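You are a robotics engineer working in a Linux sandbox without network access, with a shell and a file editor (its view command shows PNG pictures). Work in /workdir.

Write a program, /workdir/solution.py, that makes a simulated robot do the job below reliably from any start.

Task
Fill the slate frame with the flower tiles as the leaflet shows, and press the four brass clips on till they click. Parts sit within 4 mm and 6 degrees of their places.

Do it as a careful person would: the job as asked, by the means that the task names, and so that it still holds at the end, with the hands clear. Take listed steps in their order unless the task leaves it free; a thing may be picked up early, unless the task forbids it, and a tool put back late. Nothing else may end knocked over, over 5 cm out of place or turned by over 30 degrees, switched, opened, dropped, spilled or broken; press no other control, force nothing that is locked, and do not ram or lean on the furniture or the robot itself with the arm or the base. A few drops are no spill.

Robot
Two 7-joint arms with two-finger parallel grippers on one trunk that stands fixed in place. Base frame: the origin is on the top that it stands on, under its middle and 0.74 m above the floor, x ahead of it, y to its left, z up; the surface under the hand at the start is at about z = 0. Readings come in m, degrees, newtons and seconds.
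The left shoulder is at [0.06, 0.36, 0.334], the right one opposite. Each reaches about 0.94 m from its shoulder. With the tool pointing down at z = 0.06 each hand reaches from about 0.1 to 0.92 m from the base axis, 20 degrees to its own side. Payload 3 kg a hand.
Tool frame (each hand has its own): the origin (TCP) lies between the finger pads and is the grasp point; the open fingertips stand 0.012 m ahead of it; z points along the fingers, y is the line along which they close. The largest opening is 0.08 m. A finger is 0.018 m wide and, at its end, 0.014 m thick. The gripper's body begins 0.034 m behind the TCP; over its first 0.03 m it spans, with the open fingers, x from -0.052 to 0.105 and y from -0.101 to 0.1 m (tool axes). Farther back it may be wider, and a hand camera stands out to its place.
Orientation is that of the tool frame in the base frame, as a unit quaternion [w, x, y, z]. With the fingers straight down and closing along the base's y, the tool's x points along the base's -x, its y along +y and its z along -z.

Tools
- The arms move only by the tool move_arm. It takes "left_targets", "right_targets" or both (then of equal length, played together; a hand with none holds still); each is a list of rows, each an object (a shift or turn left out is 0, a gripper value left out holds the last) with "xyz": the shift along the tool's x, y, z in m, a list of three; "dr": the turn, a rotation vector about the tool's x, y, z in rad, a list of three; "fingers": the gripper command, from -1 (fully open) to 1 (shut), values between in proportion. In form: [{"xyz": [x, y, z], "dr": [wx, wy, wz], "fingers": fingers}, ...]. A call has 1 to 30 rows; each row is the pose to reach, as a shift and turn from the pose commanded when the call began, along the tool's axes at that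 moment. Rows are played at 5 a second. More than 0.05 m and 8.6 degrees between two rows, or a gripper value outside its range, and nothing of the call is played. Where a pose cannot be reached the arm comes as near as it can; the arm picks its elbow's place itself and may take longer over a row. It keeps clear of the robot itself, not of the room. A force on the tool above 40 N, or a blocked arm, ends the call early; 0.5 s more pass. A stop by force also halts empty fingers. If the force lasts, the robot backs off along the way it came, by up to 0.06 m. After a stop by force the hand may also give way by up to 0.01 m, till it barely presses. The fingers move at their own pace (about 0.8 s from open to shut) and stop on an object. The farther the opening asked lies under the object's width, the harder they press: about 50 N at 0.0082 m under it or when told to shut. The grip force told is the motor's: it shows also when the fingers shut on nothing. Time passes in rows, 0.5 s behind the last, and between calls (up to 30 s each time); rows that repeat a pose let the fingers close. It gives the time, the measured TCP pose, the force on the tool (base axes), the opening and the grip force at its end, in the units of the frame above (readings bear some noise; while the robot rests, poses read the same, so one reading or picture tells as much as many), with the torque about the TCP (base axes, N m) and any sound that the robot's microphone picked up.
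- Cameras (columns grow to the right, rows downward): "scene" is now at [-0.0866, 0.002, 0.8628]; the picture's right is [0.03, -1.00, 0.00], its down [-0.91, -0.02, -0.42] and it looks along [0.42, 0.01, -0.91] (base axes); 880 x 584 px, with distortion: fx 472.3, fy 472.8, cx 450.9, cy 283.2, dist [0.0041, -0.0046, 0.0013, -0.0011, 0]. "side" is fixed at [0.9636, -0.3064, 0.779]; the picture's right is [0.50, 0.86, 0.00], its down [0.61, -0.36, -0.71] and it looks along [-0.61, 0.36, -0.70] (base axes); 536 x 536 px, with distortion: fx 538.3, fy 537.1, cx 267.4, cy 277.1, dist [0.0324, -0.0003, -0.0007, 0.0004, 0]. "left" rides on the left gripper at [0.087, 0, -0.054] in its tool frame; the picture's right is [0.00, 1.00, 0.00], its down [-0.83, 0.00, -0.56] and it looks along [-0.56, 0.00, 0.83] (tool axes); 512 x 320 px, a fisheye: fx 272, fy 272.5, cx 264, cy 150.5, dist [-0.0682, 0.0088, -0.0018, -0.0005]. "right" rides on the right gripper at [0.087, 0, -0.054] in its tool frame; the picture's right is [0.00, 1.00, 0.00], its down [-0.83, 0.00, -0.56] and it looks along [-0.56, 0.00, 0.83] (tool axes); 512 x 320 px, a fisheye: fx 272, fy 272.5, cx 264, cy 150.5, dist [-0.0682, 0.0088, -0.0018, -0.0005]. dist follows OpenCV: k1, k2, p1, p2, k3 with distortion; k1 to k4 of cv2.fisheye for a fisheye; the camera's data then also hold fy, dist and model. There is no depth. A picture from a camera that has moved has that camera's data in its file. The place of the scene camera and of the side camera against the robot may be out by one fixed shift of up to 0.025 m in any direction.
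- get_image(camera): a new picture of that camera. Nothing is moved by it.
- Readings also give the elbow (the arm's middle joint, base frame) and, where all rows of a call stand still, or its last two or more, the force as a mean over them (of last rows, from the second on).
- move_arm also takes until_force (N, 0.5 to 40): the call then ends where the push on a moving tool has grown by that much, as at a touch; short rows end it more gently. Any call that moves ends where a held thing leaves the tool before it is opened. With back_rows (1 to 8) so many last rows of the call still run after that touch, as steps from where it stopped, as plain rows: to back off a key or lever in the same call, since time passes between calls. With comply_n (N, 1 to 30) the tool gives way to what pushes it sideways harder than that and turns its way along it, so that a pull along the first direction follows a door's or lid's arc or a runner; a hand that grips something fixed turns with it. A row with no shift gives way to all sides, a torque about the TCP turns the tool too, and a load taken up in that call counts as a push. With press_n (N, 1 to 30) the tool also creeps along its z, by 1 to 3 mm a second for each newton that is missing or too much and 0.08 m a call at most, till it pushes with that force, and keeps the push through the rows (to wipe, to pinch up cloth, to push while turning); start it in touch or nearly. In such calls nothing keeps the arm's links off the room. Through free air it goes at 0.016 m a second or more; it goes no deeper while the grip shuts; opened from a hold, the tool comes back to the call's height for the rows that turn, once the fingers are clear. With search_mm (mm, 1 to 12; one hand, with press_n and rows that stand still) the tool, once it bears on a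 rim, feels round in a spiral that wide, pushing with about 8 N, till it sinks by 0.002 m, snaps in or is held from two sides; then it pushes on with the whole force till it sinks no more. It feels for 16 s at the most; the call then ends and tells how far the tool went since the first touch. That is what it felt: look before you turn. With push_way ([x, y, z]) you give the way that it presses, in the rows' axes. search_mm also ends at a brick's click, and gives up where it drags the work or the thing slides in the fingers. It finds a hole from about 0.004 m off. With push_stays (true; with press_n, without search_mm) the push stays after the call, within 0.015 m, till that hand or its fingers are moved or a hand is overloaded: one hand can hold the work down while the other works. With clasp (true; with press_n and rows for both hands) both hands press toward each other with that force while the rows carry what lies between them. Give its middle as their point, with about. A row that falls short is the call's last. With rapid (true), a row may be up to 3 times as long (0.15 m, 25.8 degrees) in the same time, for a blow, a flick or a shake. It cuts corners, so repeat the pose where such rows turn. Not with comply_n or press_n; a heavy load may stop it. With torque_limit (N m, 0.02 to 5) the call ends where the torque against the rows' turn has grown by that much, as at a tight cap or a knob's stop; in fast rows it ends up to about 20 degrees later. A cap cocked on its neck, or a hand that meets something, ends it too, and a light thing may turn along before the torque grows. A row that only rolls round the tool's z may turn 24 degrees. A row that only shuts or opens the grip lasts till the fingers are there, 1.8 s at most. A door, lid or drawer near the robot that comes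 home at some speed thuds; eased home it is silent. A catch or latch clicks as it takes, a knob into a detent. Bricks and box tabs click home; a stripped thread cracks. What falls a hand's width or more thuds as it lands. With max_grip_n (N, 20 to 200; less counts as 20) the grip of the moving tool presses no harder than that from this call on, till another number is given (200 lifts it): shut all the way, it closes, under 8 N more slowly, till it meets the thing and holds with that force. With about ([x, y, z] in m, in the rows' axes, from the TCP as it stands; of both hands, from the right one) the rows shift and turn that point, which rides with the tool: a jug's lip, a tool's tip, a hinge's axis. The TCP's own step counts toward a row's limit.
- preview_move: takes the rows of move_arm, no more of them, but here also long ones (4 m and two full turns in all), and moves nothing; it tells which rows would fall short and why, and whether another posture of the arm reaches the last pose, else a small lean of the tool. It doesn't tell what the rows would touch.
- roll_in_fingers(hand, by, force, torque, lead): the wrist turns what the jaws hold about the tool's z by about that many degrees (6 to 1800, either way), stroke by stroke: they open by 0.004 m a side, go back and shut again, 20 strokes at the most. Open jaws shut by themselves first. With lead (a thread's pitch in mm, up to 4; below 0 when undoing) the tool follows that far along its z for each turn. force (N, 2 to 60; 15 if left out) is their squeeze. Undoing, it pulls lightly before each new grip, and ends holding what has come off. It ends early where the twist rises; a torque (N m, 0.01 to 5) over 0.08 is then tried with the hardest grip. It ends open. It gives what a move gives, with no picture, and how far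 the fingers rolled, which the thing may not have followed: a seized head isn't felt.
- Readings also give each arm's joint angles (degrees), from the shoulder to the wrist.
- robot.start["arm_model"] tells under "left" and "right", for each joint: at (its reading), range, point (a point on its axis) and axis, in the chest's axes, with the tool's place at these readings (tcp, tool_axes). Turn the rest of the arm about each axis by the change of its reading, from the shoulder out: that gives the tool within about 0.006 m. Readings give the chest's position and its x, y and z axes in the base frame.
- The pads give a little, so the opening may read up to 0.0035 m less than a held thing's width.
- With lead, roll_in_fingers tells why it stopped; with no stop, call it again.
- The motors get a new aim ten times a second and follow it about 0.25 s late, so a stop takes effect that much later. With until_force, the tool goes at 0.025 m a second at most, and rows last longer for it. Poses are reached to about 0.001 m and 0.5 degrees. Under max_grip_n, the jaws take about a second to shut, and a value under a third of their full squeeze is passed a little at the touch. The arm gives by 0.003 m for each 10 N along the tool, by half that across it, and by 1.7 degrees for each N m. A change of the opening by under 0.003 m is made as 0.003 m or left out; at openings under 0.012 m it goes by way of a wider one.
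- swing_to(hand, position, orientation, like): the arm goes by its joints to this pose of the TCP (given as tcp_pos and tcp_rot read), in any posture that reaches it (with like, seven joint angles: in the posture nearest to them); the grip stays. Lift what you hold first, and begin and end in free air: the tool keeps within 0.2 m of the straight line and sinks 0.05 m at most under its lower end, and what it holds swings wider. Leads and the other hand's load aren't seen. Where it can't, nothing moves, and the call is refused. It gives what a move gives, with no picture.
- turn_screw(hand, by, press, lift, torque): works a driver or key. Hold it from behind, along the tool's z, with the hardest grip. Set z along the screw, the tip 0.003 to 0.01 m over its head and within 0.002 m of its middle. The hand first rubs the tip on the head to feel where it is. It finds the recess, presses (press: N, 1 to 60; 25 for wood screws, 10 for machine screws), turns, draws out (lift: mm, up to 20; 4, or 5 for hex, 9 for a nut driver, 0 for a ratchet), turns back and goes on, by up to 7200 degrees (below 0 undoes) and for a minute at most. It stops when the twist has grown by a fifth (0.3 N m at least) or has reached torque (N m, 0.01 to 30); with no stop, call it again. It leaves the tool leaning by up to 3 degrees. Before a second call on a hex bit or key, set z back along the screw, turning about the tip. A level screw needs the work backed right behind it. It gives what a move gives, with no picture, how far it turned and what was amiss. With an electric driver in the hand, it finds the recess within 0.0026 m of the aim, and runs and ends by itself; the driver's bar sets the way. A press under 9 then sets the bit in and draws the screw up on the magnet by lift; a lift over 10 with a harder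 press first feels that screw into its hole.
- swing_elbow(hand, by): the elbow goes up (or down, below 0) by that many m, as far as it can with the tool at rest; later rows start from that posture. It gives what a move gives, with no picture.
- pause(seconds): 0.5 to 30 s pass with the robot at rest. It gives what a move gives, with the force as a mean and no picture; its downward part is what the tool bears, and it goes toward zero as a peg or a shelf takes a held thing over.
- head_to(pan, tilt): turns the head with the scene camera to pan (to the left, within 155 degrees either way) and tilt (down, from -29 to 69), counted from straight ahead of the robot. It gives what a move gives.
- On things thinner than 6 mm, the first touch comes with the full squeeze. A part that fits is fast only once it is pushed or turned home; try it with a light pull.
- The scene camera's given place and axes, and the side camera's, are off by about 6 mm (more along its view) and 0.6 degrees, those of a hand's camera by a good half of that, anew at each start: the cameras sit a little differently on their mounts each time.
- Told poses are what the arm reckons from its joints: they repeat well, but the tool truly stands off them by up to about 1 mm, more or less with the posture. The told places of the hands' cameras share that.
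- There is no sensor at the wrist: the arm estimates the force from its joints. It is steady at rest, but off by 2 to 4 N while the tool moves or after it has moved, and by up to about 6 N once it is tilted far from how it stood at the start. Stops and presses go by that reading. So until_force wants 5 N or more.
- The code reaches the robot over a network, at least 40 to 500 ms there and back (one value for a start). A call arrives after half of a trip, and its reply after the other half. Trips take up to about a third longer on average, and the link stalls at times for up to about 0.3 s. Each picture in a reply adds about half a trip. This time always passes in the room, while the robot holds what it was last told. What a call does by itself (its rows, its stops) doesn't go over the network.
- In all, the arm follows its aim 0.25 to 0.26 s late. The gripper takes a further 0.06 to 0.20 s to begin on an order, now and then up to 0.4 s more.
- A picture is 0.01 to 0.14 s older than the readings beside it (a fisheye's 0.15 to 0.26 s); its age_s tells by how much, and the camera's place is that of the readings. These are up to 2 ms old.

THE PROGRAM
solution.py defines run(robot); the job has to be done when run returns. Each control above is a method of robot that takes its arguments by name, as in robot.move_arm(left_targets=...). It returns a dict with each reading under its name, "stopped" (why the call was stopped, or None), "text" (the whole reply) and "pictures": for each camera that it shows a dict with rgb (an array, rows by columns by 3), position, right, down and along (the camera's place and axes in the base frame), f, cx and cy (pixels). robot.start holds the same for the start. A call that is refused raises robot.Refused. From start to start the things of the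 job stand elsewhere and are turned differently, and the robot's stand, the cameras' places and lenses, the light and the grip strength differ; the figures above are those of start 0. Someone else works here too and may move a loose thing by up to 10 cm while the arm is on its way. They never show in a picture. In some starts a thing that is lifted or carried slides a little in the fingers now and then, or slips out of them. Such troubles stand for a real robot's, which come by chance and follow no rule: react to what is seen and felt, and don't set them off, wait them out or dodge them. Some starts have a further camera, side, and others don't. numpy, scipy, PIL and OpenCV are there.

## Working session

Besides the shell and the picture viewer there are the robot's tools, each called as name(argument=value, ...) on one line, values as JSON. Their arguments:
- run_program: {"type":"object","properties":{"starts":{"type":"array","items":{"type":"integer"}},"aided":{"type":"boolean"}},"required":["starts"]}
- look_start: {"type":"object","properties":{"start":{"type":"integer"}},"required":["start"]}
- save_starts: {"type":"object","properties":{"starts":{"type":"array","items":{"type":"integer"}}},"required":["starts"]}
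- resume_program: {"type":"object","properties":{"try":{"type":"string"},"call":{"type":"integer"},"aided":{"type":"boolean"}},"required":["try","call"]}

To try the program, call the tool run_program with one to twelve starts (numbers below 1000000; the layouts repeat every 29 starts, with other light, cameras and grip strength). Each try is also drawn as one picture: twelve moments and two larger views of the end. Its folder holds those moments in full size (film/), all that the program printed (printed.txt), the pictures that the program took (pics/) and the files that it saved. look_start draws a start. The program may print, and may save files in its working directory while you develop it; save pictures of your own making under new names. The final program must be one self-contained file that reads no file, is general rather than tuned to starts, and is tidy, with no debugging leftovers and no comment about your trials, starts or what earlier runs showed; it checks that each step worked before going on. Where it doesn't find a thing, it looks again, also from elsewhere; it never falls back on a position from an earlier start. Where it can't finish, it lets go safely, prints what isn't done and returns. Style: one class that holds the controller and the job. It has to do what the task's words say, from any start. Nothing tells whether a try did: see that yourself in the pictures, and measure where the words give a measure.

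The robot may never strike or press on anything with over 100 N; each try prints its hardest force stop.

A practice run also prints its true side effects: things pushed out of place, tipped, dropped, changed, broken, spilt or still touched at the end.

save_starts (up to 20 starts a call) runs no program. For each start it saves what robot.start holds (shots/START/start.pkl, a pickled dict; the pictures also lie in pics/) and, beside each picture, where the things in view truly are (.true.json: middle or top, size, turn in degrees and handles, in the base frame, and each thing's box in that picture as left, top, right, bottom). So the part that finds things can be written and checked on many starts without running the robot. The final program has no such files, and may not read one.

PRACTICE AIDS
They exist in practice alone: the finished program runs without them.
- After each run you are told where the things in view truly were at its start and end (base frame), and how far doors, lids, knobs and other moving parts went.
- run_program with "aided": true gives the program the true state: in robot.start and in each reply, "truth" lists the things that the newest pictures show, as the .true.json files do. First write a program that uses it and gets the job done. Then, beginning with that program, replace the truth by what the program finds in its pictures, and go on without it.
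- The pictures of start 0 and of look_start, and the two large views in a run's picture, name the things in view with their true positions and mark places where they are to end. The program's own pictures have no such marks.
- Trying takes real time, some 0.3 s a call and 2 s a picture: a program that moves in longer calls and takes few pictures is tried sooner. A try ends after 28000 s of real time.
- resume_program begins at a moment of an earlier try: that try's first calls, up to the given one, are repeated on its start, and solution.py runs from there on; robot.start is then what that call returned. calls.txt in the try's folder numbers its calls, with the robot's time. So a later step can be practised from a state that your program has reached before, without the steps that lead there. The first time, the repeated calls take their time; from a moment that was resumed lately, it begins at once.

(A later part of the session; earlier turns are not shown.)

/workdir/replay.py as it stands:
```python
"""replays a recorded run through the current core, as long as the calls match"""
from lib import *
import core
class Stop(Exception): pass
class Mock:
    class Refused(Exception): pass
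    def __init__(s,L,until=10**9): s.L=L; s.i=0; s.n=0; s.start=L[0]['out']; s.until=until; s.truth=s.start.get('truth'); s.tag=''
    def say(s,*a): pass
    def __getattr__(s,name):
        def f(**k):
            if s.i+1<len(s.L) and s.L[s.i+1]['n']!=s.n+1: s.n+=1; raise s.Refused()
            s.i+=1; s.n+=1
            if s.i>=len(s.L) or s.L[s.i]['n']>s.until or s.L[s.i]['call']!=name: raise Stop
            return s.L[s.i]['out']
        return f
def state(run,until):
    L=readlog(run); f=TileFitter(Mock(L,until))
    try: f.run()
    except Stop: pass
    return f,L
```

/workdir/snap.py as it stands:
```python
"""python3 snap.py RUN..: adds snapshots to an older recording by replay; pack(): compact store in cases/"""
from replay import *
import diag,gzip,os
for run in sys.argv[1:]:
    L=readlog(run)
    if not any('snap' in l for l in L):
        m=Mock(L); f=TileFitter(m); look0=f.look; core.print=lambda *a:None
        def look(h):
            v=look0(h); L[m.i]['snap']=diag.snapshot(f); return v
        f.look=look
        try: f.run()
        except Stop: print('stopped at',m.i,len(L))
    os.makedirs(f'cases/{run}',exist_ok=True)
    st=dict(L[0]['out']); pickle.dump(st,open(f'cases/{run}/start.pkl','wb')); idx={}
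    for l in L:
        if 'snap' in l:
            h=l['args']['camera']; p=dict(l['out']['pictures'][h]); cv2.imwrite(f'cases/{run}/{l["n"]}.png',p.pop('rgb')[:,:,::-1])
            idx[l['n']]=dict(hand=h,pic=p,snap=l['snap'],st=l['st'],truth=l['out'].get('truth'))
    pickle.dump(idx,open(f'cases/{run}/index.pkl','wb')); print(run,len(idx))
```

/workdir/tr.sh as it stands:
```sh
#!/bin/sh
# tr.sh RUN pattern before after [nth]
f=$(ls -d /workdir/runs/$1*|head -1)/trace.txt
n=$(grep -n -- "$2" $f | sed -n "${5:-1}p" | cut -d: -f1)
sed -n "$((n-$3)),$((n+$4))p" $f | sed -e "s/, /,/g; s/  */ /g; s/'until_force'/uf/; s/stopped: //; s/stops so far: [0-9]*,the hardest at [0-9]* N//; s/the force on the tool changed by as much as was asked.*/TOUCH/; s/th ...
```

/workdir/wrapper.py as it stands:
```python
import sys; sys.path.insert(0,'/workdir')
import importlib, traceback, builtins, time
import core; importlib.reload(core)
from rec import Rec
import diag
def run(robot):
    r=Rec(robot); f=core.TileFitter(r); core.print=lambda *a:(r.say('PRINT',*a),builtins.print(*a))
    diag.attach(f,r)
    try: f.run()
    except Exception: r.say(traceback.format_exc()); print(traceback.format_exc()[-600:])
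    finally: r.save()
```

View /workdir/runs/036_start102/film.png

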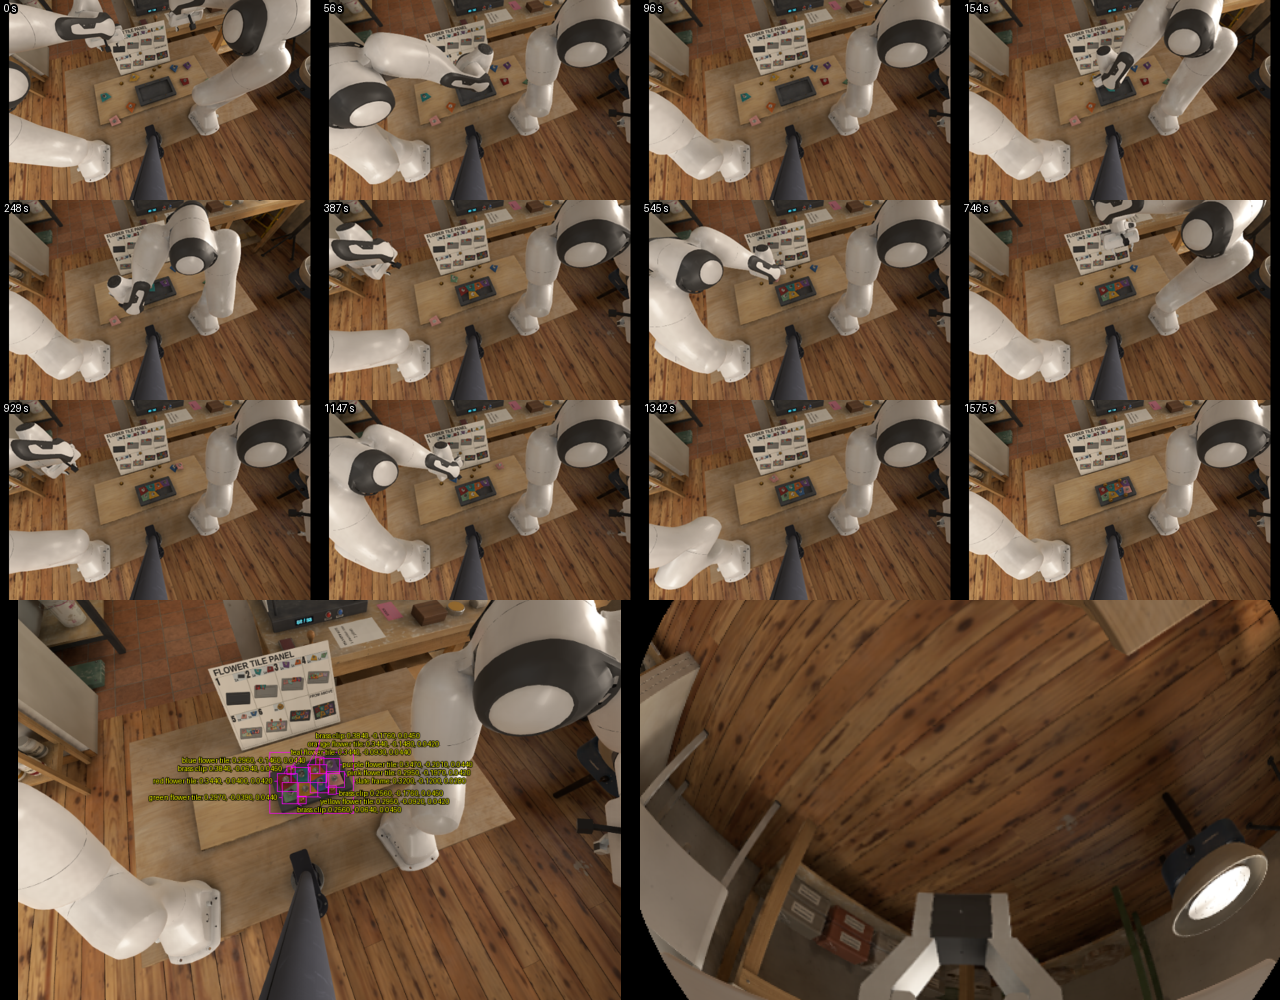

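```bash
cd /workdir && W=190 ./tr.sh 035_start87 "didn't go in" 24 2 1; echo ......; W=190 ./tr.sh 035_start87 "didn't go in" 24 2 2; echo ....; W=190 ./tr.sh 035_start87 "isn't in its place" 22 2 1; cat diag.py
```

```text
# find_again 0.2s blue lastsup 1.00 ERR [-1. 0.5 0. ] dyaw -0.4 tilt 0/0
366 647.2 move_ r [0.4785,0.0901,0.0681] F [0.2,0.2,0.4] w 0.0439 0.1 {uf: 12} 
pic 367
# find_again 0.1s blue lastsup 1.00 ERR [-0.5 0.4 -0. ] dyaw -0.2 tilt 0/0
368 649.6 move_ r [0.4797,0.0896,0.0357] F [0.1,0.4,0.9] w 0.0439 0.0 {uf: 12} 
369 651.2 move_ r [0.4797,0.0896,0.0358] F [0.2,0.6,0.9] w 0.0231 37.7 
pic 370
# take 1.0s blue sup 1.00 held [ 1.13 -1.22 23.8 ] head 60.3 tilt 0.1 ERR [-0. 0.6 0. ] dyaw 0.3 tilt 0/0
371 653.7 move_ r [0.4788,0.0894,0.0965] F [1.1,0.8,-0.9] w 0.0231 38.1 
372 656.1 swing r [0.2967,-0.1012,0.1206] F [1.3,0.9,0.5] w 0.0231 37.8 
373 657.1 swing r [0.2969,-0.1011,0.0954] F [0.2,0.0,0.3] w 0.0231 38.0 
pic 374
# watch_load 0.0s blue sup 0.84 held [ 1.06 -1.05 23.89] head 60.5 tilt 0.2 ERR [ 0.3 1. -0.5] dyaw 0.1 tilt 0/0
# follow_frame 0.0s sup 1.00 at [320.11 -69.98] -89.88 ERR [0.1 0. 0.4] dyaw 0.1 tilt 0/0
375 659.4 move_ r [0.2968,-0.1003,0.0648] F [-0.2,-0.1,0.3] w 0.0231 38.0 {uf: 9} 
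pic 376
# follow_frame 0.0s sup 0.98 at [320.31 -69.9 ] -89.80 ERR [0.3 0.1 0.4] dyaw 0.2 tilt 0/0
377 660.5 move_ r [0.2968,-0.1003,0.065] F [-0.3,-0.1,0.2] w 0.0231 37.5 {uf: 9} 
378 662.0 move_ r [0.297,-0.1001,0.0595] F [0.0,-0.7,1.1] w 0.0231 38.6 {uf: 9} stopped in row 5 (right hand): TOUCH
gap blue [ 0.6 -0.5 7.7] 0.007699733527277021
379 663.7 move_ r [0.2972,-0.0997,0.0593] F [-1.7,-2.0,13.2] w 0.0231 38.3 {'press_n': 14} 
gap blue [ 0.7 -0.3 7.5] 0.007506829162920038
380 680.6 move_ r [0.2985,-0.1009,0.0594] F [-0.4,2.2,7.8] w 0.0231 38.4 {'press_n': 10,'search_mm': 4} the right tool went since the first touch: [0.0013,-0.0011,0.0]
gap blue [ 2. -1.2 7.6] 0.007600833687452943
PRINT blue: it didn't go in
381 682.3 move_ r [0.2975,-0.1007,0.0944] F [0.0,0.1,-0.2] w 0.0231 38.5 
# free_spot 0.1s 
......
412 738.4 move_ l [0.2961,-0.148,0.0923] F [0.6,0.0,1.9] w 0.0442 0.1 {uf: 12} 
pic 413
# find_again 0.1s pink lastsup 0.89 ERR [ 4.3 -1.2 8.5] dyaw -0.5 tilt 0/0
414 740.7 move_ l [0.2963,-0.1477,0.0602] F [1.6,0.8,1.6] w 0.0442 0.1 {uf: 12} 
415 742.4 move_ l [0.2962,-0.1477,0.0604] F [1.8,0.7,1.6] w 0.0275 37.5 
pic 416
# take 1.0s pink sup 0.92 held [ 0.33 0.8 24.4 ] head -90.3 tilt 0.1 ERR [ 4.8 -0.9 8.5] dyaw -0.1 tilt 0/0
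417 744.0 move_ l [0.2961,-0.1475,0.0642] F [1.2,-0.7,0.1] w 0.0275 37.9 
418 745.0 move_ l [0.296,-0.1478,0.0608] F [-1.3,-0.1,-0.1] w 0.0275 38.0 
419 746.7 move_ l [0.2963,-0.1473,0.0976] F [0.7,-0.7,-0.3] w 0.0275 38.2 
420 747.6 swing l [0.2921,-0.1524,0.0964] F [2.1,-0.7,-0.1] w 0.0275 37.8 
pic 421
# watch_load 0.0s pink sup 0.83 held [ 0.91 0.88 25.96] head -90.4 tilt 0.1 ERR [ 5.3 -0.7 6.9] dyaw -0.0 tilt 0/0
# follow_frame 0.0s sup 1.00 at [319.59 -71.29] -90.00 ERR [-0.4 -1.3 0.4] dyaw 0.0 tilt 0/0
422 749.7 move_ l [0.2913,-0.1533,0.0683] F [-0.3,1.0,1.9] w 0.0275 38.0 {uf: 9} 
pic 423
# follow_frame 0.0s sup 1.00 at [320.08 -71.19] -89.99 ERR [ 0.1 -1.2 0.4] dyaw 0.0 tilt 0/0
424 750.8 move_ l [0.2914,-0.1533,0.0681] F [0.2,0.5,2.2] w 0.0275 38.3 {uf: 9} 
425 752.1 move_ l [0.2927,-0.1536,0.067] F [2.4,-0.1,0.6] w 0.0275 38.2 {uf: 9} stopped in row 3 (left hand): TOUCH
gap pink [ 1.4 -0.1 13.2] 0.013200833652410732
426 753.8 move_ l [0.2931,-0.1536,0.0649] F [3.5,3.8,12.1] w 0.0275 38.0 {'press_n': 14} 
gap pink [ 1.8 -0.2 11.1] 0.011104355434035727
427 761.0 move_ l [0.2975,-0.1463,0.0628] F [-0.6,-1.2,6.7] w 0.0275 38.0 {'press_n': 10,'search_mm': 4} the left tool went since the first touch: [0.0044,0.0072,-0.0021]
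gap pink [6.2 7.3 9. ] 0.008997872362650407
PRINT pink: it didn't go in
428 762.6 move_ l [0.2986,-0.1458,0.0973] F [0.4,-1.4,-0.1] w 0.0275 38.3 
# free_spot 0.3s 
....
387 692.0 move_ r [0.4779,0.09,0.0354] F [0.0,-0.9,-0.5] w 0.036 0.1 
388 694.0 move_ r [0.4781,0.0901,0.1005] F [0.3,-0.5,0.5] w 0.036 0.2 
389 695.7 move_ r [0.4781,0.0901,0.1006] F [0.2,-0.6,0.4] w 0.0 27.8 
390 697.7 move_ r [0.4781,0.0901,0.1005] F [0.2,-0.6,0.4] w 0.0799 0.0 
391 699.8 swing r [0.3381,-0.0808,0.1618] F [0.8,0.6,0.0] w 0.0799 0.1 
pic 392
393 702.1 swing r [0.3362,-0.0577,0.1615] F [0.9,-1.4,0.4] w 0.0799 0.2 
pic 394
395 704.4 swing r [0.3141,-0.0513,0.1616] F [1.4,-0.5,-1.0] w 0.0799 0.0 
pic 396
397 707.1 swing r [0.3003,-0.0695,0.1621] F [0.5,0.3,-0.6] w 0.0799 0.1 
pic 398
399 709.9 swing r [0.3084,-0.0861,0.162] F [-0.1,-1.0,1.1] w 0.0799 0.1 
pic 400
# follow_frame 0.0s sup 1.00 at [319.89 -70.14] -89.93 ERR [-0.1 -0.1 0.4] dyaw 0.1 tilt 0/0
check teal 1.0 [ 0.5 0. -0.2 0.5 -1.5 0.1]
check red 1.0 [ 0.7 -0.3 0.1 -0.6 0.7 0.3]
check purple 0.99 [ 0.4 -0.3 -0.4 -0.1 1.4 0.3]
check orange 1.0 [ 0. 0.1 0.1 -0.1 0.4 0.4]
check yellow 0.99 [-0.2 -0.4 0.1 -0.9 0.5 0. ]
check green 0.99 [-0.5 -0.6 0.5 -0.4 0. -0.1]
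check pink 0.82 [-5.9 -0.3 0.3 -1.4 0.6 -0.1]
PRINT pink: it isn't in its place
401 715.4 swing r [0.359,-0.6199,0.2058] F [0.3,-0.7,1.0] w 0.0799 0.1 
402 718.6 swing r [-0.2037,-0.6745,0.2601] F [1.1,-0.4,-0.1] w 0.0799 0.0 
"""dev only: logs estimates against the truth"""
import numpy as np, core, time
from core import *
U=np.array([1e3]*3+[57.3]*3)
def true_pose(t):
    n=t['name'].split()[0]
    if n in CELLS:
        mid=(OUTLINES[n].min(0)+OUTLINES[n].max(0))/2
        return level([*t['centre'][:2],t['centre'][2]-t['size'][2]/2],t['yaw'])@pose([*-mid,0])
    return level([*t['centre'][:2],t['centre'][2]-t['size'][2]/2],t['yaw'])
def err(r,name,p):
    T=[t for t in (r.truth or []) if {'frame':'slate'}.get(name,kind_of(name)) in t['name']]
    if not T: return ''
    t=min(T,key=lambda t:apart(true_pose(t),p)); g=true_pose(t)
    return 'ERR %s dyaw %.1f tilt %.0f/%d'%(((p[:3,3]-g[:3,3])*1e3).round(1),0 if 'clip' in name else (yaw_of(p)-yaw_of(g)+180)%360-180,tilt_of(p),t['tilt'])
def attach(f,r):
    np.set_printoptions(precision=2,suppress=True,linewidth=200)
    fit0=core.fit; last={}
    def fit(*a,**k):
        last['r']=fit0(*a,**k); return last['r']
    core.fit=fit
    def wrap(n,after):
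        g=getattr(f,n)
        def h(*a,**k):
            r.tag=n; t=time.process_time()
            try: return g(*a,**k)
            finally:
                try: r.say('#',n,'%.1fs'%(time.process_time()-t),after(*a,**k))
                except Exception as e: r.say('#',n,'diag',repr(e))
        setattr(f,n,h)
    wrap('survey',lambda names:'foot %.3f\n'%f.leaflet[0,3]+'\n'.join('#   %s %s %s'%(n,(f.parts[n][:3,3]*1e3).round(0),err(r,n,f.parts[n])) if n in f.parts else '#   %s MISSING'%n for n in names))
    wrap('calibrate',lambda h:'%s sup %.2f mount %s %s'%(h,last['r'].support,f.mount_errors[h]*U,err(r,'frame',f.parts['frame'])))
    wrap('follow_frame',lambda v:'sup %.2f at %s %.2f %s'%(last['r'].support,f.parts['frame'][:2,3]*1e3,yaw_of(f.parts['frame']),err(r,'frame',f.parts['frame'])))
    wrap('find_again',lambda n,v:'%s lastsup %.2f %s'%(n,last['r'].support,err(r,n,f.parts[n])))
    def ld(*a):
        l=f.load; d=difference(inverse(pose(UP*grip_of(l.name).height,pointing(heading(inverse(l.held))))),l.held)
        return '%s sup %.2f held %s head %.1f tilt %.1f %s'%(l.name,last['r'].support,l.held[:3,3]*1e3,heading(inverse(l.held)),180-tilt_of(l.held),err(r,l.name,f.tool(l.hand)@l.held))
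    wrap('watch_load',ld); wrap('take',ld)
    wrap('plan',lambda n,a:n); wrap('free_spot',lambda *a:'')
    look0=f.look
    def look(h):
        v=look0(h); r.log[-1]['snap']=snapshot(f); return v
    f.look=look
def snapshot(f):
    import copy,traceback
    d=copy.deepcopy({k:getattr(f,k) for k in ('mount_errors','aims','woods','leaflet','parts','fitted','load','frame_axis')})
    d['stack']=[x.name for x in traceback.extract_stack() if x.filename.endswith('core.py')]
    return d
```

```bash
cd /workdir && W=170 ./tr.sh 035_start87 "seat pink" 32 2 1; grep -h "^gap\|^seat" runs/035_start87/trace.txt | cut -c1-60 | tr '\n' ';' | cut -c1-2500
```

```text
317 543.5 swing l [0.4777,0.0881,0.1004] F [0.0,1.6,0.4] w 0.0435 0.0 
pic 318
# find_again 0.2s pink lastsup 1.00 ERR [-0.3 -1.6 0.5] dyaw -0.0 tilt 0/0
319 545.9 move_ l [0.4774,0.0879,0.0682] F [1.5,-0.1,1.6] w 0.0435 0.1 {uf: 12} 
pic 320
# find_again 0.1s pink lastsup 1.00 ERR [-0.5 -1.6 0.5] dyaw -0.0 tilt 0/0
321 548.3 move_ l [0.477,0.0876,0.0359] F [1.7,-0.8,-0.2] w 0.0435 0.1 {uf: 12} 
322 549.9 move_ l [0.4769,0.0876,0.0358] F [1.9,-0.9,-0.2] w 0.0272 38.0 
pic 323
# take 0.8s pink sup 1.00 held [-0.5 -0.84 23.8 ] head -135.5 tilt 0.1 ERR [ 0.4 -0.9 0.5] dyaw 0.6 tilt 0/0
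324 552.4 move_ l [0.4767,0.0882,0.0966] F [0.1,0.9,-1.4] w 0.0272 37.9 
325 558.9 swing l [0.2922,-0.1557,0.1205] F [2.3,-1.4,-1.2] w 0.0272 38.2 
326 559.8 swing l [0.2924,-0.1554,0.0965] F [1.5,-1.0,1.1] w 0.0272 38.2 
pic 327
# watch_load 0.0s pink sup 0.98 held [-0.36 -0.6 24.08] head -135.1 tilt 0.2 ERR [ 0.8 -0.1 -0.1] dyaw -0.2 tilt 0/0
# follow_frame 0.0s sup 1.00 at [319.43 -71.08] -90.08 ERR [-0.6 -1.1 0.4] dyaw -0.1 tilt 0/0
328 562.1 move_ l [0.2909,-0.1546,0.0648] F [-1.1,-0.3,2.6] w 0.0272 38.1 {uf: 9} 
pic 329
# follow_frame 0.0s sup 1.00 at [319.68 -71.23] -90.00 ERR [-0.3 -1.2 0.4] dyaw -0.0 tilt 0/0
330 563.2 move_ l [0.292,-0.155,0.0646] F [-0.5,-0.3,1.0] w 0.0272 38.2 {uf: 9} 
331 565.2 move_ l [0.2925,-0.1549,0.0577] F [0.6,-1.6,-0.3] w 0.0272 37.6 {uf: 9} stopped in row 7 (left hand): TOUCH
gap pink [0.8 0.1 5.8] 0.005773752989802341
332 566.9 move_ l [0.293,-0.1543,0.0571] F [0.1,7.2,12.9] w 0.0272 38.0 {'press_n': 14} 
gap pink [1.3 0.6 5.2] 0.005170825987572954
333 584.1 move_ l [0.293,-0.1475,0.0517] F [0.1,0.7,6.5] w 0.0272 38.2 {'press_n': 10,'search_mm': 4} the left tool went since the first touch: [0.0001,0.007,-0.0002]
gap pink [ 1.6 7.8 -0.2] -0.00021363860354193034
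334 585.3 move_ l [0.2929,-0.1474,0.0517] F [0.8,1.0,1.3] w 0.0272 38.2 {uf: 6} stopped in row 2 (left hand): TOUCH
335 586.7 move_ l [0.2929,-0.1474,0.0516] F [1.4,0.4,-0.1] w 0.036 0.0 
336 588.8 move_ l [0.2928,-0.1483,0.1169] F [1.3,0.4,-0.2] w 0.036 0.0 
337 590.4 move_ l [0.2928,-0.1482,0.1167] F [1.3,0.4,-0.2] w 0.0 28.0 
pic 338
# follow_frame 0.0s sup 1.00 at [319.72 -71.25] -90.02 ERR [-0.3 -1.2 0.4] dyaw -0.0 tilt 0/0
seat pink 0.67 [-1.1 -0.1 -0. 0. 0. -0. ]
# plan 0.5s blue
plan blue ('left',105,0)
gap teal [ 0.4  0.4 -0. ] -1.939670215935635e-05;seat teal 1.0 [ 0.  -0.9  0.  -0.   0.   0.2];gap red [-0.5 -0.7  5.9] 0.005922578182249519;gap red [-0.4 -0.6  5.6] 0.005616750256313259;gap red [-2.6  0.2 -0.2] -0.00016814569571674612;seat red 1.0 [ 0.5 -1.  -0.  -0.  -0.   0.2];gap purple [ 0.4 -0.1  0. ] 2.6091155163700253e-05;seat purple 0.97 [-0.3  0.1  0.  -0.   0.   0.5];gap orange [ 0.1 -0.4  6. ] 0.006034754159094977;gap orange [-0.8  0.2 -0.7] -0.0006641936218714506;seat orange 1.0 [ 0.6  0.4 -0.   0.   0.   0.2];gap yellow [ 0.6 -0.1 -0. ] -2.6001744603876276e-05;seat yellow 1.0 [ 0.  -0.3  0.  -0.   0.  -0.6];gap green [ 0.2 -0.  -0.3] -0.0002891826552020582;seat green 1.0 [-0.1 -0.5 -0.   0.  -0.  -0.3];gap pink [0.8 0.1 5.8] 0.005773752989802341;gap pink [1.3 0.6 5.2] 0.005170825987572954;gap pink [ 1.6  7.8 -0.2] -0.00021363860354193034;seat pink 0.67 [-1.1 -0.1 -0.   0.   0.  -0. ];gap blue [ 0.6 -0.5  7.7] 0.007699733527277021;gap blue [ 0.7 -0.3  7.5] 0.007506829162920038;gap blue [ 2.  -1.2  7.6] 0.007600833687452943;gap pink [ 1.4 -0.1 13.2] 0.013200833652410732;gap pink [ 1.8 -0.2 11.1] 0.011104355434035727;gap pink [6.2 7.3 9. ] 0.008997872362650407;gap pink [0.3 0.8 6.6] 0.006595945979340403;gap pink [0.4 0.8 6.3] 0.006289147245451977;gap pink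 [2.  3.  0.2] 0.00019872973736409852;seat pink 0.99 [-0.5  0.7  0.   0.   0.   0.6];gap blue [ 0.3  0.4 -0.7] -0.0007192558859096532;seat blue 1.0 [-0.8 -0.1 -0.   0.   0.   0.4];gap clip 1 [0.1 0.1 8.4] 0.008389316694445953;gap clip 1 [0.2 0.  8.3] 0.00829372834051248;gap clip 1 [1.8 1.8 1.7] 0.0016846131118850444;gap clip 2 [-0.5 -0.5  8.8] 0.008848635577371637;gap clip 2 [-0.4 -0.4  8.8] 0.008752310541812934;gap clip 2 [ 2.1 -0.   0.7] 0.0007378621295094159;gap clip 3 [ 0.3 -0.1  1.7] 0.001680182318713204;gap clip 4 [-1.3  0.   2. ] 0.0019883829990791635;
```

```bash
cd /workdir && for r in runs/035_start*; do python3 snap.py $(basename $r) >/dev/null 2>&1; done; cat > h2.py <<'E'
import re,glob,numpy as np,collections
D=collections.defaultdict(list)
for f in sorted(glob.glob('runs/02[89]_*/trace.txt')+glob.glob('runs/03[1-9]_*/trace.txt')):
    for l in open(f):
        m=re.match(r'# watch_load \S+ (\w+) (?:\d )?sup (\S+) held.*ERR \[(.*?)\] dyaw (\S+)',l)
        if m: D[m[1]].append((float(m[2]),*map(float,m[3].split()),float(m[4]),f[5:17]))
for k,v in D.items():
    a=np.array([x[:5] for x in v]); h=np.hypot(a[:,1],a[:,2])
    print(k,len(v),'sup',np.percentile(a[:,0],[0,10,50]).round(2),'xy',np.percentile(h,[50,90,100]).round(1),'z',np.percentile(np.abs(a[:,3]),[50,90,100]).round(1),[(x[5],round(float(e),1)) for x,e in zip(v,h) if e>2.5][:6])
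E
python3 h2.py
```

```text
teal 40 sup [0.84 0.95 1.  ] xy [0.8 1.6 2.1] z [0.3 0.6 1.1] []
red 41 sup [0.85 0.89 1.  ] xy [1.  1.7 2.6] z [0.3 0.9 1.5] [('029_start80/', 2.5), ('035_start89/', 2.6)]
purple 41 sup [0.66 0.82 0.93] xy [0.9 2.4 3.4] z [0.4 1.  2.6] [('031_start61/', 3.0), ('034_start61/', 3.4), ('035_start93/', 3.4)]
orange 41 sup [0.81 0.86 0.97] xy [1.1 1.7 4.9] z [0.5 1.5 1.9] [('029_start80/', 4.9), ('031_start63/', 2.6)]
yellow 40 sup [0.73 0.84 0.91] xy [1.  1.9 2.6] z [0.4 1.  1.6] [('029_start80/', 2.6)]
green 41 sup [0.75 0.85 0.94] xy [1.  1.6 2.7] z [0.5 1.  1.9] [('028_start53/', 2.7)]
pink 42 sup [0.83 0.9  0.97] xy [1.2 2.3 5.3] z [0.4 0.8 6.9] [('031_start61/', 2.6), ('035_start87/', 5.3)]
blue 42 sup [0.65 0.85 0.95] xy [0.9 1.7 3.4] z [0.3 0.8 1.5] [('035_start93/', 3.4)]
clip 145 sup [0.45 0.9  1.  ] xy [1.  1.6 4.9] z [0.3 0.7 2. ] [('034_start61/', 4.9), ('034_start69/', 2.6)]
```

```bash
cd /workdir
cp wrapper.py solution.py; grep -h "^seat" runs/02[89]_*/trace.txt runs/03[1-5]_*/trace.txt | awk '{print $3}' | sort -n | awk '{a[NR]=$1}END{print NR; for(i=1;i<=30;i++)printf "%s ",a[i]}'
```

```text
323
0.52 0.67 0.73 0.79 0.79 0.79 0.79 0.81 0.82 0.82 0.83 0.83 0.83 0.84 0.84 0.85 0.85 0.85 0.85 0.85 0.86 0.87 0.87 0.87 0.87 0.88 0.88 0.88 0.88 0.88 
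```

run_program(starts=[102,100,109], aided=true)

```text
start 102: the program ran to its end; ended at 885 s after 531 calls; force stops 0; side effects: none; picture: runs/037_start102/film.png
truly, at the start (base frame, m): slate frame middle [0.32, -0.12, 0.028], turned -90.0 degrees; green flower tile middle [0.255, -0.516, 0.028], turned 34.0 degrees; yellow flower tile middle [0.483, -0.007, 0.026], turned 146.0 degrees; blue flower tile middle [0.467, -0.329, 0.028], turned 127.0 degrees; pink flower tile middle [0.198, 0.207, 0.023], turned 16.0 degrees; red flower tile middle [0.318, -0.352, 0.026], turned 167.0 degrees; teal flower tile middle [0.409, 0.235, 0.028], turned 105.0 degrees; orange flower tile middle [0.264, 0.079, 0.026], turned -50.0 degrees; purple flower tile middle [0.449, -0.442, 0.028], turned 17.0 degrees; brass clip middle [0.473, 0.101, 0.02], turned -144.0 degrees; brass clip middle [0.455, -0.135, 0.02], turned 173.0 degrees; brass clip middle [0.508, -0.172, 0.02], turned 139.0 degrees; brass clip middle [0.523, -0.223, 0.02], turned 180.0 degrees; tile panel leaflet middle [0.652, -0.12, 0.133], turned -90.0 degrees; rubber stamp middle [0.848, -0.31, 0.179], turned -90.0 degrees; panel ware board middle [0.375, -0.12, 0.006], turned -90.0 degrees
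truly, at the end (base frame, m): slate frame middle [0.32, -0.12, 0.028], turned -90.0 degrees; green flower tile middle [0.296, -0.04, 0.044], turned -90.0 degrees; yellow flower tile middle [0.295, -0.093, 0.042], turned -90.0 degrees; blue flower tile middle [0.295, -0.148, 0.044], turned -89.0 degrees; pink flower tile middle [0.295, -0.201, 0.042], turned -90.0 degrees; red flower tile middle [0.343, -0.041, 0.042], turned -90.0 degrees; teal flower tile middle [0.344, -0.093, 0.044], turned -90.0 degrees; orange flower tile middle [0.344, -0.149, 0.042], turned -89.0 degrees; purple flower tile middle [0.347, -0.201, 0.044], turned -90.0 degrees; brass clip middle [0.256, -0.064, 0.045], turned -173.0 degrees; brass clip middle [0.384, -0.176, 0.045], turned 111.0 degrees; brass clip middle [0.384, -0.064, 0.045], turned -17.0 degrees; brass clip middle [0.256, -0.176, 0.045], turned -180.0 degrees
green: it has tipped in the fingers
clip 1: it slipped out of the fingers
All tiles and clips are fitted.

start 100: the program ran to its end; ended at 1031 s after 599 calls; force stops 0; side effects: none; picture: runs/037_start100/film.png
truly, at the start (base frame, m): slate frame middle [0.222, 0.02, 0.027], turned -178.0 degrees; green flower tile middle [0.226, -0.276, 0.028], turned -175.0 degrees; yellow flower tile middle [0.35, 0.176, 0.026], turned 38.0 degrees; blue flower tile middle [0.342, -0.144, 0.028], turned 129.0 degrees; pink flower tile middle [0.217, 0.418, 0.026], turned -38.0 degrees; red flower tile middle [0.154, -0.155, 0.014], turned -22.0 degrees; teal flower tile middle [0.386, 0.399, 0.028], turned -124.0 degrees; orange flower tile middle [0.232, 0.159, 0.026], turned 107.0 degrees; purple flower tile middle [0.357, -0.309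, 0.028], turned -94.0 degrees; brass clip middle [0.487, 0.205, 0.02], turned 143.0 degrees; brass clip middle [0.458, -0.018, 0.02], turned -154.0 degrees; brass clip middle [0.443, -0.186, 0.02], turned 130.0 degrees; brass clip middle [0.478, -0.097, 0.02], turned -95.0 degrees; tile panel leaflet middle [0.645, 0.002, 0.133], turned -91.0 degrees; rubber stamp middle [0.848, -0.16, 0.179], turned -90.0 degrees; panel ware board middle [0.348, 0.011, 0.006], turned -88.0 degrees
truly, at the end (base frame, m): slate frame middle [0.256, -0.01, 0.027], turned -174.0 degrees; green flower tile middle [0.333, 0.022, 0.044], turned -175.0 degrees; yellow flower tile middle [0.28, 0.017, 0.041], turned -175.0 degrees; blue flower tile middle [0.225, 0.011, 0.042], turned -174.0 degrees; pink flower tile middle [0.173, 0.007, 0.04], turned -174.0 degrees; red flower tile middle [0.339, -0.025, 0.042], turned -174.0 degrees; teal flower tile middle [0.287, -0.031, 0.043], turned -174.0 degrees; orange flower tile middle [0.229, -0.037, 0.041], turned -174.0 degrees; purple flower tile middle [0.177, -0.045, 0.042], turned -174.0 degrees; brass clip middle [0.194, 0.048, 0.043], turned 139.0 degrees; brass clip middle [0.318, -0.068, 0.044], turned -89.0 degrees; brass clip middle [0.206, -0.079, 0.043], turned -100.0 degrees; brass clip middle [0.305, 0.059, 0.044], turned -89.0 degrees
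orange: it slipped out of the fingers
All tiles and clips are fitted.

start 109: the program ran to its end; ended at 1007 s after 580 calls; force stops 3, the hardest at 40 N; side effects: none; picture: runs/037_start109/film.png
truly, at the start (base frame, m): slate frame middle [0.24, -0.15, 0.028], turned 119.0 degrees; green flower tile middle [0.201, -0.535, 0.026], turned -55.0 degrees; yellow flower tile middle [0.476, 0.013, 0.026], turned -144.0 degrees; blue flower tile middle [0.363, -0.374, 0.028], turned 0.0 degrees; pink flower tile middle [0.226, 0.192, 0.026], turned 144.0 degrees; red flower tile middle [0.193, -0.416, 0.022], turned -163.0 degrees; teal flower tile middle [0.385, 0.183, 0.028], turned -51.0 degrees; orange flower tile middle [0.174, 0.052, 0.014], turned 1.0 degrees; purple flower tile middle [0.383, -0.558, 0.028], turned -173.0 degrees; brass clip middle [0.491, -0.102, 0.02], turned -67.0 degrees; brass clip middle [0.517, -0.208, 0.02], turned 144.0 degrees; brass clip middle [0.445, -0.319, 0.02], turned -156.0 degrees; brass clip middle [0.478, -0.159, 0.02], turned 91.0 degrees; tile panel leaflet middle [0.658, -0.123, 0.133], turned -89.0 degrees; panel ware board middle [0.375, -0.17, 0.006], turned -90.0 degrees; rubber stamp middle [0.848, -0.36, 0.179], turned -90.0 degrees
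truly, at the end (base frame, m): slate frame middle [0.285, -0.16, 0.028], turned 117.0 degrees; green flower tile middle [0.343, -0.221, 0.044], turned 117.0 degrees; yellow flower tile middle [0.319, -0.174, 0.042], turned 117.0 degrees; blue flower tile middle [0.295, -0.125, 0.044], turned 117.0 degrees; pink flower tile middle [0.269, -0.078, 0.042], turned 117.0 degrees; red flower tile middle [0.301, -0.243, 0.042], turned 118.0 degrees; teal flower tile middle [0.276, -0.196, 0.044], turned 118.0 degrees; orange flower tile middle [0.251, -0.147, 0.042], turned 118.0 degrees; purple flower tile middle [0.224, -0.102, 0.044], turned 117.0 degrees; brass clip middle [0.316, -0.081, 0.045], turned 36.0 degrees; brass clip middle [0.202, -0.14, 0.045], turned -9.0 degrees; brass clip middle [0.253, -0.239, 0.045], turned -113.0 degrees; brass clip middle [0.367, -0.181, 0.045], turned -2.0 degrees
All tiles and clips are fitted.
```

```bash
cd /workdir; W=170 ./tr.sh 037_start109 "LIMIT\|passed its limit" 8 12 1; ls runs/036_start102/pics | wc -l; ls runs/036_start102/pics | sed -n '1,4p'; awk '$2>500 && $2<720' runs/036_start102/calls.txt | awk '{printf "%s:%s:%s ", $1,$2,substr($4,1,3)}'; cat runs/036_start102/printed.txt
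```

```text
# calibrate 0.5s right sup 1.00 mount [-0.53 -2.23 -1.67 -0.18 -0.19 -0.15] ERR [0.4 0.5 0.5] dyaw -0.6 tilt 0/0
45 85.3 move_ r [0.2333,-0.1321,0.162] F [-0.9,1.1,0.2] w 0.0291 0.1 
46 86.5 swing r [0.3236,-0.1685,0.1151] F [-0.7,0.5,0.9] w 0.0291 0.0 
pic 47
# follow_frame 0.0s sup 0.99 at [ 241.59 -149.06] 118.57 ERR [1.6 0.9 0.5] dyaw -0.4 tilt 0/0
48 89.3 move_ r [0.3248,-0.168,0.0695] F [-0.9,0.0,1.0] w 0.0291 0.1 {uf: 9} 
49 92.0 move_ r [0.3246,-0.1679,0.0495] F [-0.8,-0.5,1.9] w 0.0291 0.1 {uf: 12} 
50 93.6 move_ r [0.3231,-0.1678,0.05] F [-5.6,2.0,2.8] w 0.0057 38.1 
51 95.0 move_ r [0.3264,-0.1689,0.0497] F [-0.6,0.6,-0.1] w 0.0057 38.1 {uf: 32}  | stopped in row 4 (right hand): LIMIT
52 96.4 move_ r [0.3263,-0.1689,0.0496] F [-0.7,0.4,-0.2] w 0.0287 0.0 
53 98.3 move_ r [0.3264,-0.1687,0.0957] F [-0.8,0.9,1.3] w 0.0287 0.1 
54 101.4 swing r [0.3186,-0.6394,0.1682] F [-0.1,0.9,-0.1] w 0.0287 0.1 
55 104.4 swing r [-0.2033,-0.6737,0.2596] F [-0.8,0.2,0.7] w 0.0287 0.1 
56 105.6 move_ l [-0.204,0.6744,0.2601] F [0.1,0.5,2.3] w 0.0 29.2 
57 108.2 swing l [0.1983,0.6952,0.2709] F [-0.4,0.3,1.5] w 0.0 29.6 
58 110.7 swing l [0.37,0.3901,0.2999] F [-1.2,0.8,2.6] w 0.0 29.3 
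pic 59
60 112.7 swing l [0.3701,0.1294,0.3001] F [-1.4,-0.6,1.0] w 0.0 29.7 
pic 61
62 116.0 swing l [0.3281,0.6541,0.2722] F [-0.2,-0.7,2.1] w 0.0 29.5 
63 118.9 swing l [-0.2032,0.6742,0.2598] F [-1.0,0.6,1.2] w 0.0 29.5 
374
000_left.json
000_left.png
000_right.json
000_right.png
287:500.9:mov 288:502.5:mov 289:516.1:mov 290:517.7:mov 291:517.8:pre 292:518.9:swi 293:522.5:swi 294:524.5:mov 295:526.8:mov 296:528.4:mov 297:530.4:mov 298:536.4:mov 299:539.8:mov 300:541.2:mov 301:543.0:mov 302:544.6:mov 303:546.6:mov 304:552.6:mov 305:556.4:mov 306:557.8:mov 307:559.6:mov 308:561.0:mov 309:563.0:mov 310:569.0:mov 311:572.8:mov 312:574.2:mov 313:575.8:mov 314:577.2:mov 315:579.2:mov 316:585.2:mov 317:589.2:mov 318:590.6:mov 319:592.4:mov 320:593.8:mov 321:595.8:mov 322:601.8:mov 323:603.5:mov 324:604.7:swi 325:607.4:swi 326:609.3:swi 327:613.2:swi 328:616.4:swi 329:619.5:swi 330:619.6:get 331:621.8:swi 332:621.9:get 333:624.0:swi 334:624.1:get 335:626.5:swi 336:626.6:get 337:629.2:swi 338:629.3:get 339:633.5:swi 340:636.7:swi 341:637.9:mov 342:641.3:swi 343:643.8:swi 344:643.8:get 345:645.8:swi 346:645.9:get 347:649.2:swi 348:652.4:swi 349:654.4:mov 350:657.0:swi 351:659.4:swi 352:659.5:get 353:661.4:swi 354:661.5:get 355:667.2:swi 356:670.1:swi 357:671.3:mov 358:673.7:swi 359:676.0:swi 360:676.1:get 361:678.1:swi 362:678.2:get 363:682.1:swi 364:684.9:swi 365:686.1:mov 366:689.0:swi 367:691.7:swi 368:691.8:get 369:693.6:swi 370:693.7:get 371:702.7:swi 372:705.8:swi 373:707.0:mov 374:710.5:swi 375:713.2:swi 376:713.3:get 377:714.9:swi 378:715.0:get 379:718.8:swi pink: it didn't go in
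pink: it clings to a finger
pink: it wasn't found
pink: it wasn't found
blue: the fingers didn't get to it
blue: the fingers didn't get to it
blue: it didn't go in
All tiles and clips are fitted.
```

```bash
cd /workdir && ls runs/036_start102/pics | grep png | tr '\n' ' ' | cut -c1-2600; awk '$1>=270 && $1<292' runs/036_start102/calls.txt | awk '{printf "%s:%s:%s ", $1,$2,substr($4,1,3)}'; grep -n "LIMIT\|passed its limit" runs/037_start109/trace.txt | cut -c1-200
```

```text
000_left.png 000_right.png 000_scene.png 000_side.png 008_left.png 011_left.png 019_right.png 021_right.png 033_left.png 035_left.png 038_left.png 040_left.png 043_left.png 053_right.png 056_right.png 058_right.png 060_right.png 063_right.png 071_left.png 073_left.png 081_right.png 083_right.png 089_right.png 091_right.png 094_right.png 098_right.png 100_right.png 107_right.png 119_left.png 121_left.png 124_left.png 129_left.png 131_left.png 138_left.png 148_right.png 150_right.png 154_right.png 157_right.png 159_right.png 166_right.png 170_right.png 173_right.png 176_right.png 180_right.png 182_right.png 189_right.png 199_left.png 201_left.png 205_left.png 209_left.png 211_left.png 222_left.png 232_right.png 234_right.png 237_right.png 259_left.png 261_left.png 264_left.png 268_left.png 270_left.png 277_left.png 289_right.png 291_right.png 294_right.png 316_left.png 318_left.png 321_left.png 325_left.png 327_left.png 376_right.png 378_right.png 380_right.png 382_right.png 384_right.png 391_left.png 393_left.png 399_right.png 401_right.png 408_left.png 410_left.png 416_right.png 418_right.png 425_left.png 427_left.png 433_right.png 435_right.png 439_right.png 441_right.png 443_right.png 445_right.png 447_right.png 453_left.png 455_left.png 462_right.png 464_right.png 470_left.png 472_left.png 478_right.png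 480_right.png 487_left.png 489_left.png 495_right.png 497_right.png 501_right.png 503_right.png 505_right.png 507_right.png 509_right.png 518_left.png 520_left.png 533_right.png 535_right.png 537_right.png 539_right.png 541_right.png 545_right.png 547_right.png 554_right.png 556_right.png 558_right.png 561_right.png 563_right.png 567_right.png 569_right.png 572_right.png 592_left.png 594_left.png 597_left.png 601_left.png 603_left.png 625_right.png 627_right.png 629_right.png 631_right.png 633_right.png 642_left.png 645_left.png 648_left.png 652_left.png 654_left.png 663_left.png 666_left.png 668_left.png 675_right.png 677_right.png 683_left.png 685_left.png 691_right.png 693_right.png 699_left.png 701_left.png 708_right.png 710_right.png 714_right.png 716_right.png 719_right.png 739_left.png 741_left.png 744_left.png 748_left.png 750_left.png 756_left.png 766_right.png 768_right.png 770_right.png 772_right.png 774_right.png 779_right.png 781_right.png 784_right.png 787_right.png 789_right.png 802_right.png 804_right.png 807_right.png 810_right.png 812_right.png 826_right.png 828_right.png 831_right.png 836_right.png 838_right.png 854_left.png 856_left.png 859_left.png 863_left.png 865_left.png 
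270:477.7:swi 271:479.7:swi 272:481.7:swi 273:483.9:swi 274:484.0:get 275:486.3:mov 276:486.4:get 277:488.5:mov 278:490.1:mov 279:490.2:get 280:492.4:mov 281:495.3:swi 282:496.2:swi 283:496.3:get 284:498.4:mov 285:498.5:get 286:499.4:mov 287:500.9:mov 288:502.5:mov 289:516.1:mov 290:517.7:mov 291:517.8:pre 64:51 95.0 move_ r [0.3264, -0.1689, 0.0497] F [-0.6, 0.6, -0.1] w 0.0057 38.1 {'until_force': 32} stops so far: 1, the hardest at 40 N | stopped in row 4 (right hand): the force on the tool passed it
129:103 194.7 move_ r [0.3597, -0.1788, 0.05] F [-3.0, 0.1, 0.1] w 0.0057 38.3 {'until_force': 32} stops so far: 2, the hardest at 40 N | stopped in row 18 (right hand): the force on the tool passed i
130:104 196.7 move_ r [0.368, -0.1813, 0.0497] F [-1.1, 0.6, 0.4] w 0.0057 37.3 {'until_force': 32} stops so far: 3, the hardest at 40 N | stopped in row 6 (right hand): the force on the tool passed i
```

```bash
cd /workdir && python3 - <<'E'
import cv2,numpy as np
N="321_left 325_left 327_left 376_right 391_left 393_left 408_left 427_left 433_right 435_right 439_right 453_left".split()
I=[cv2.putText(cv2.imread(f'runs/036_start102/pics/{n}.png'),n,(5,20),0,.6,(255,255,255),2) for n in N]
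cv2.imwrite('v/a.png',np.vstack([np.hstack(I[i:i+3]) for i in range(0,12,3)]))
E
```

```text
(no output)
```

View /workdir/v/a.png

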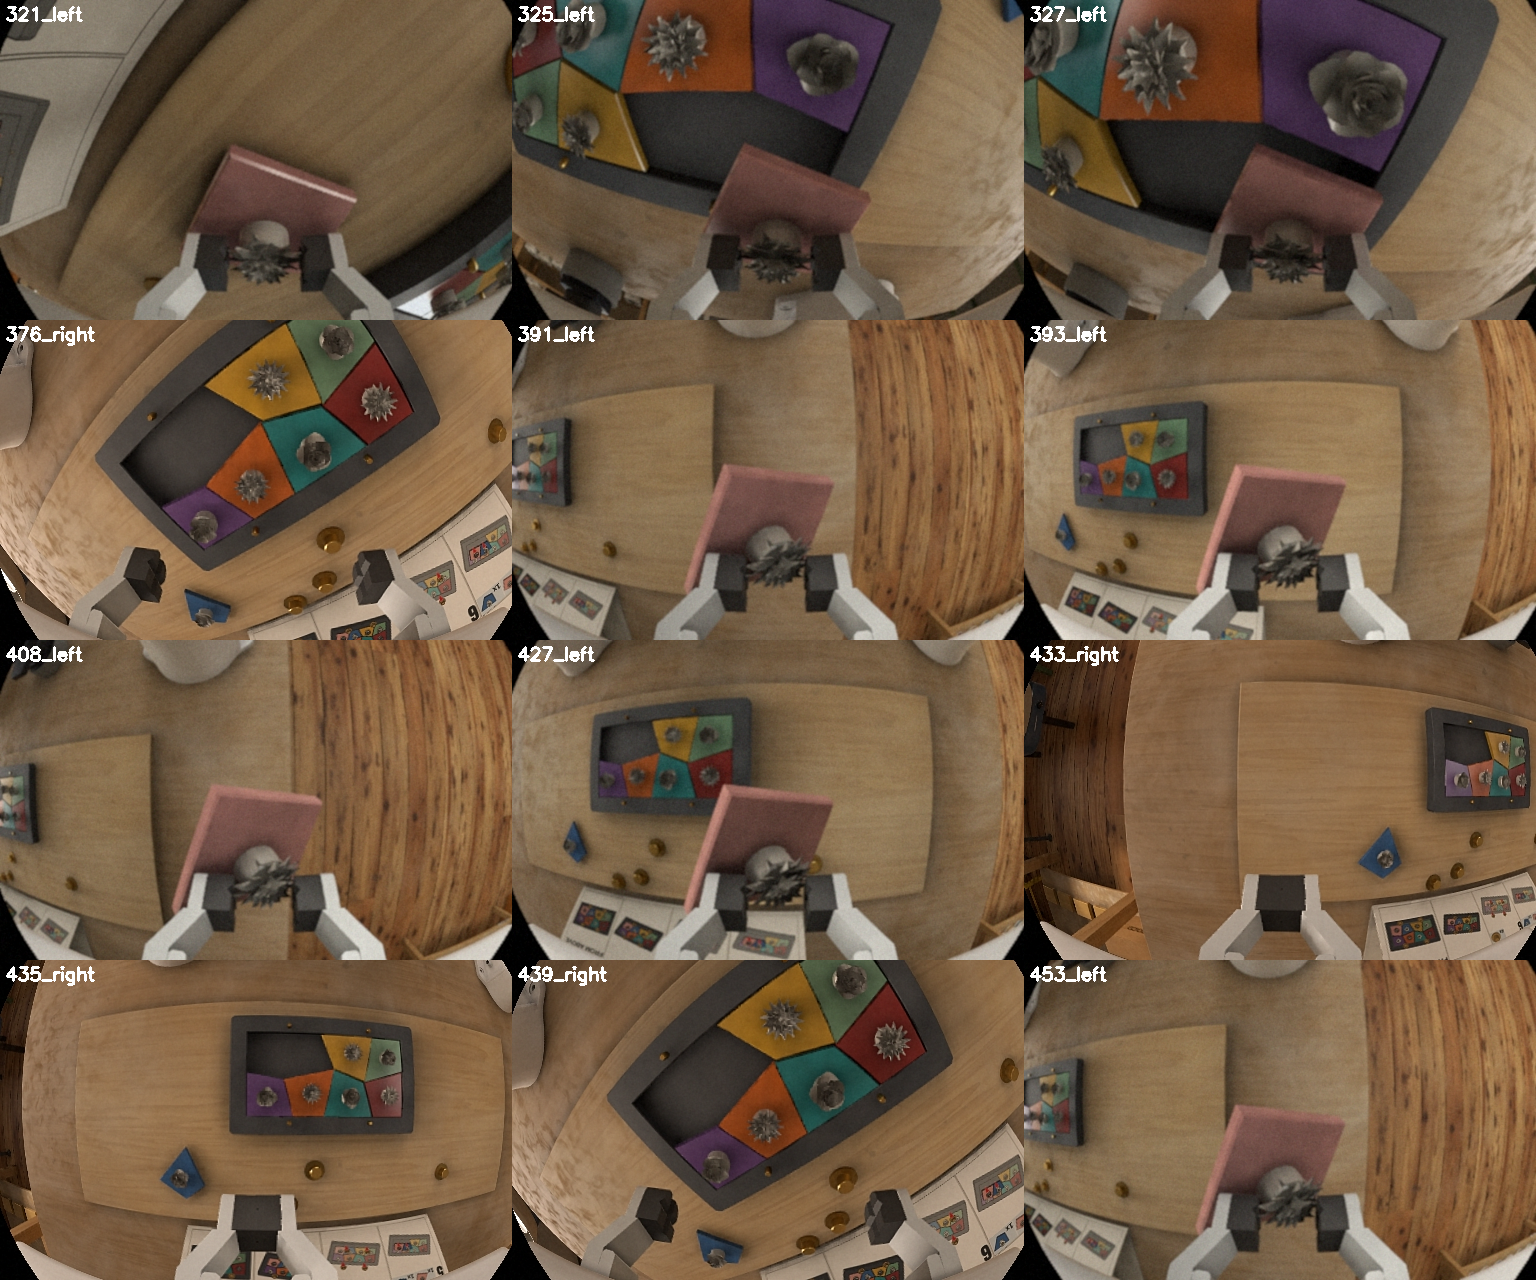

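```bash
cd /workdir; python3 - <<'E'
import cv2,numpy as np
N="489_left 509_right 518_left 520_left 533_right 537_right 545_right 547_right 554_right 558_right 563_right 572_right".split()
I=[cv2.putText(cv2.imread(f'runs/036_start102/pics/{n}.png'),n,(5,20),0,.6,(255,255,255),2) for n in N]
cv2.imwrite('v/a.png',np.vstack([np.hstack(I[i:i+3]) for i in range(0,12,3)]))
E
grep -c "clings" runs/0*/printed.txt | grep -v ":0"
```

```text
runs/026_start24/printed.txt:2
runs/036_start102/printed.txt:1
```

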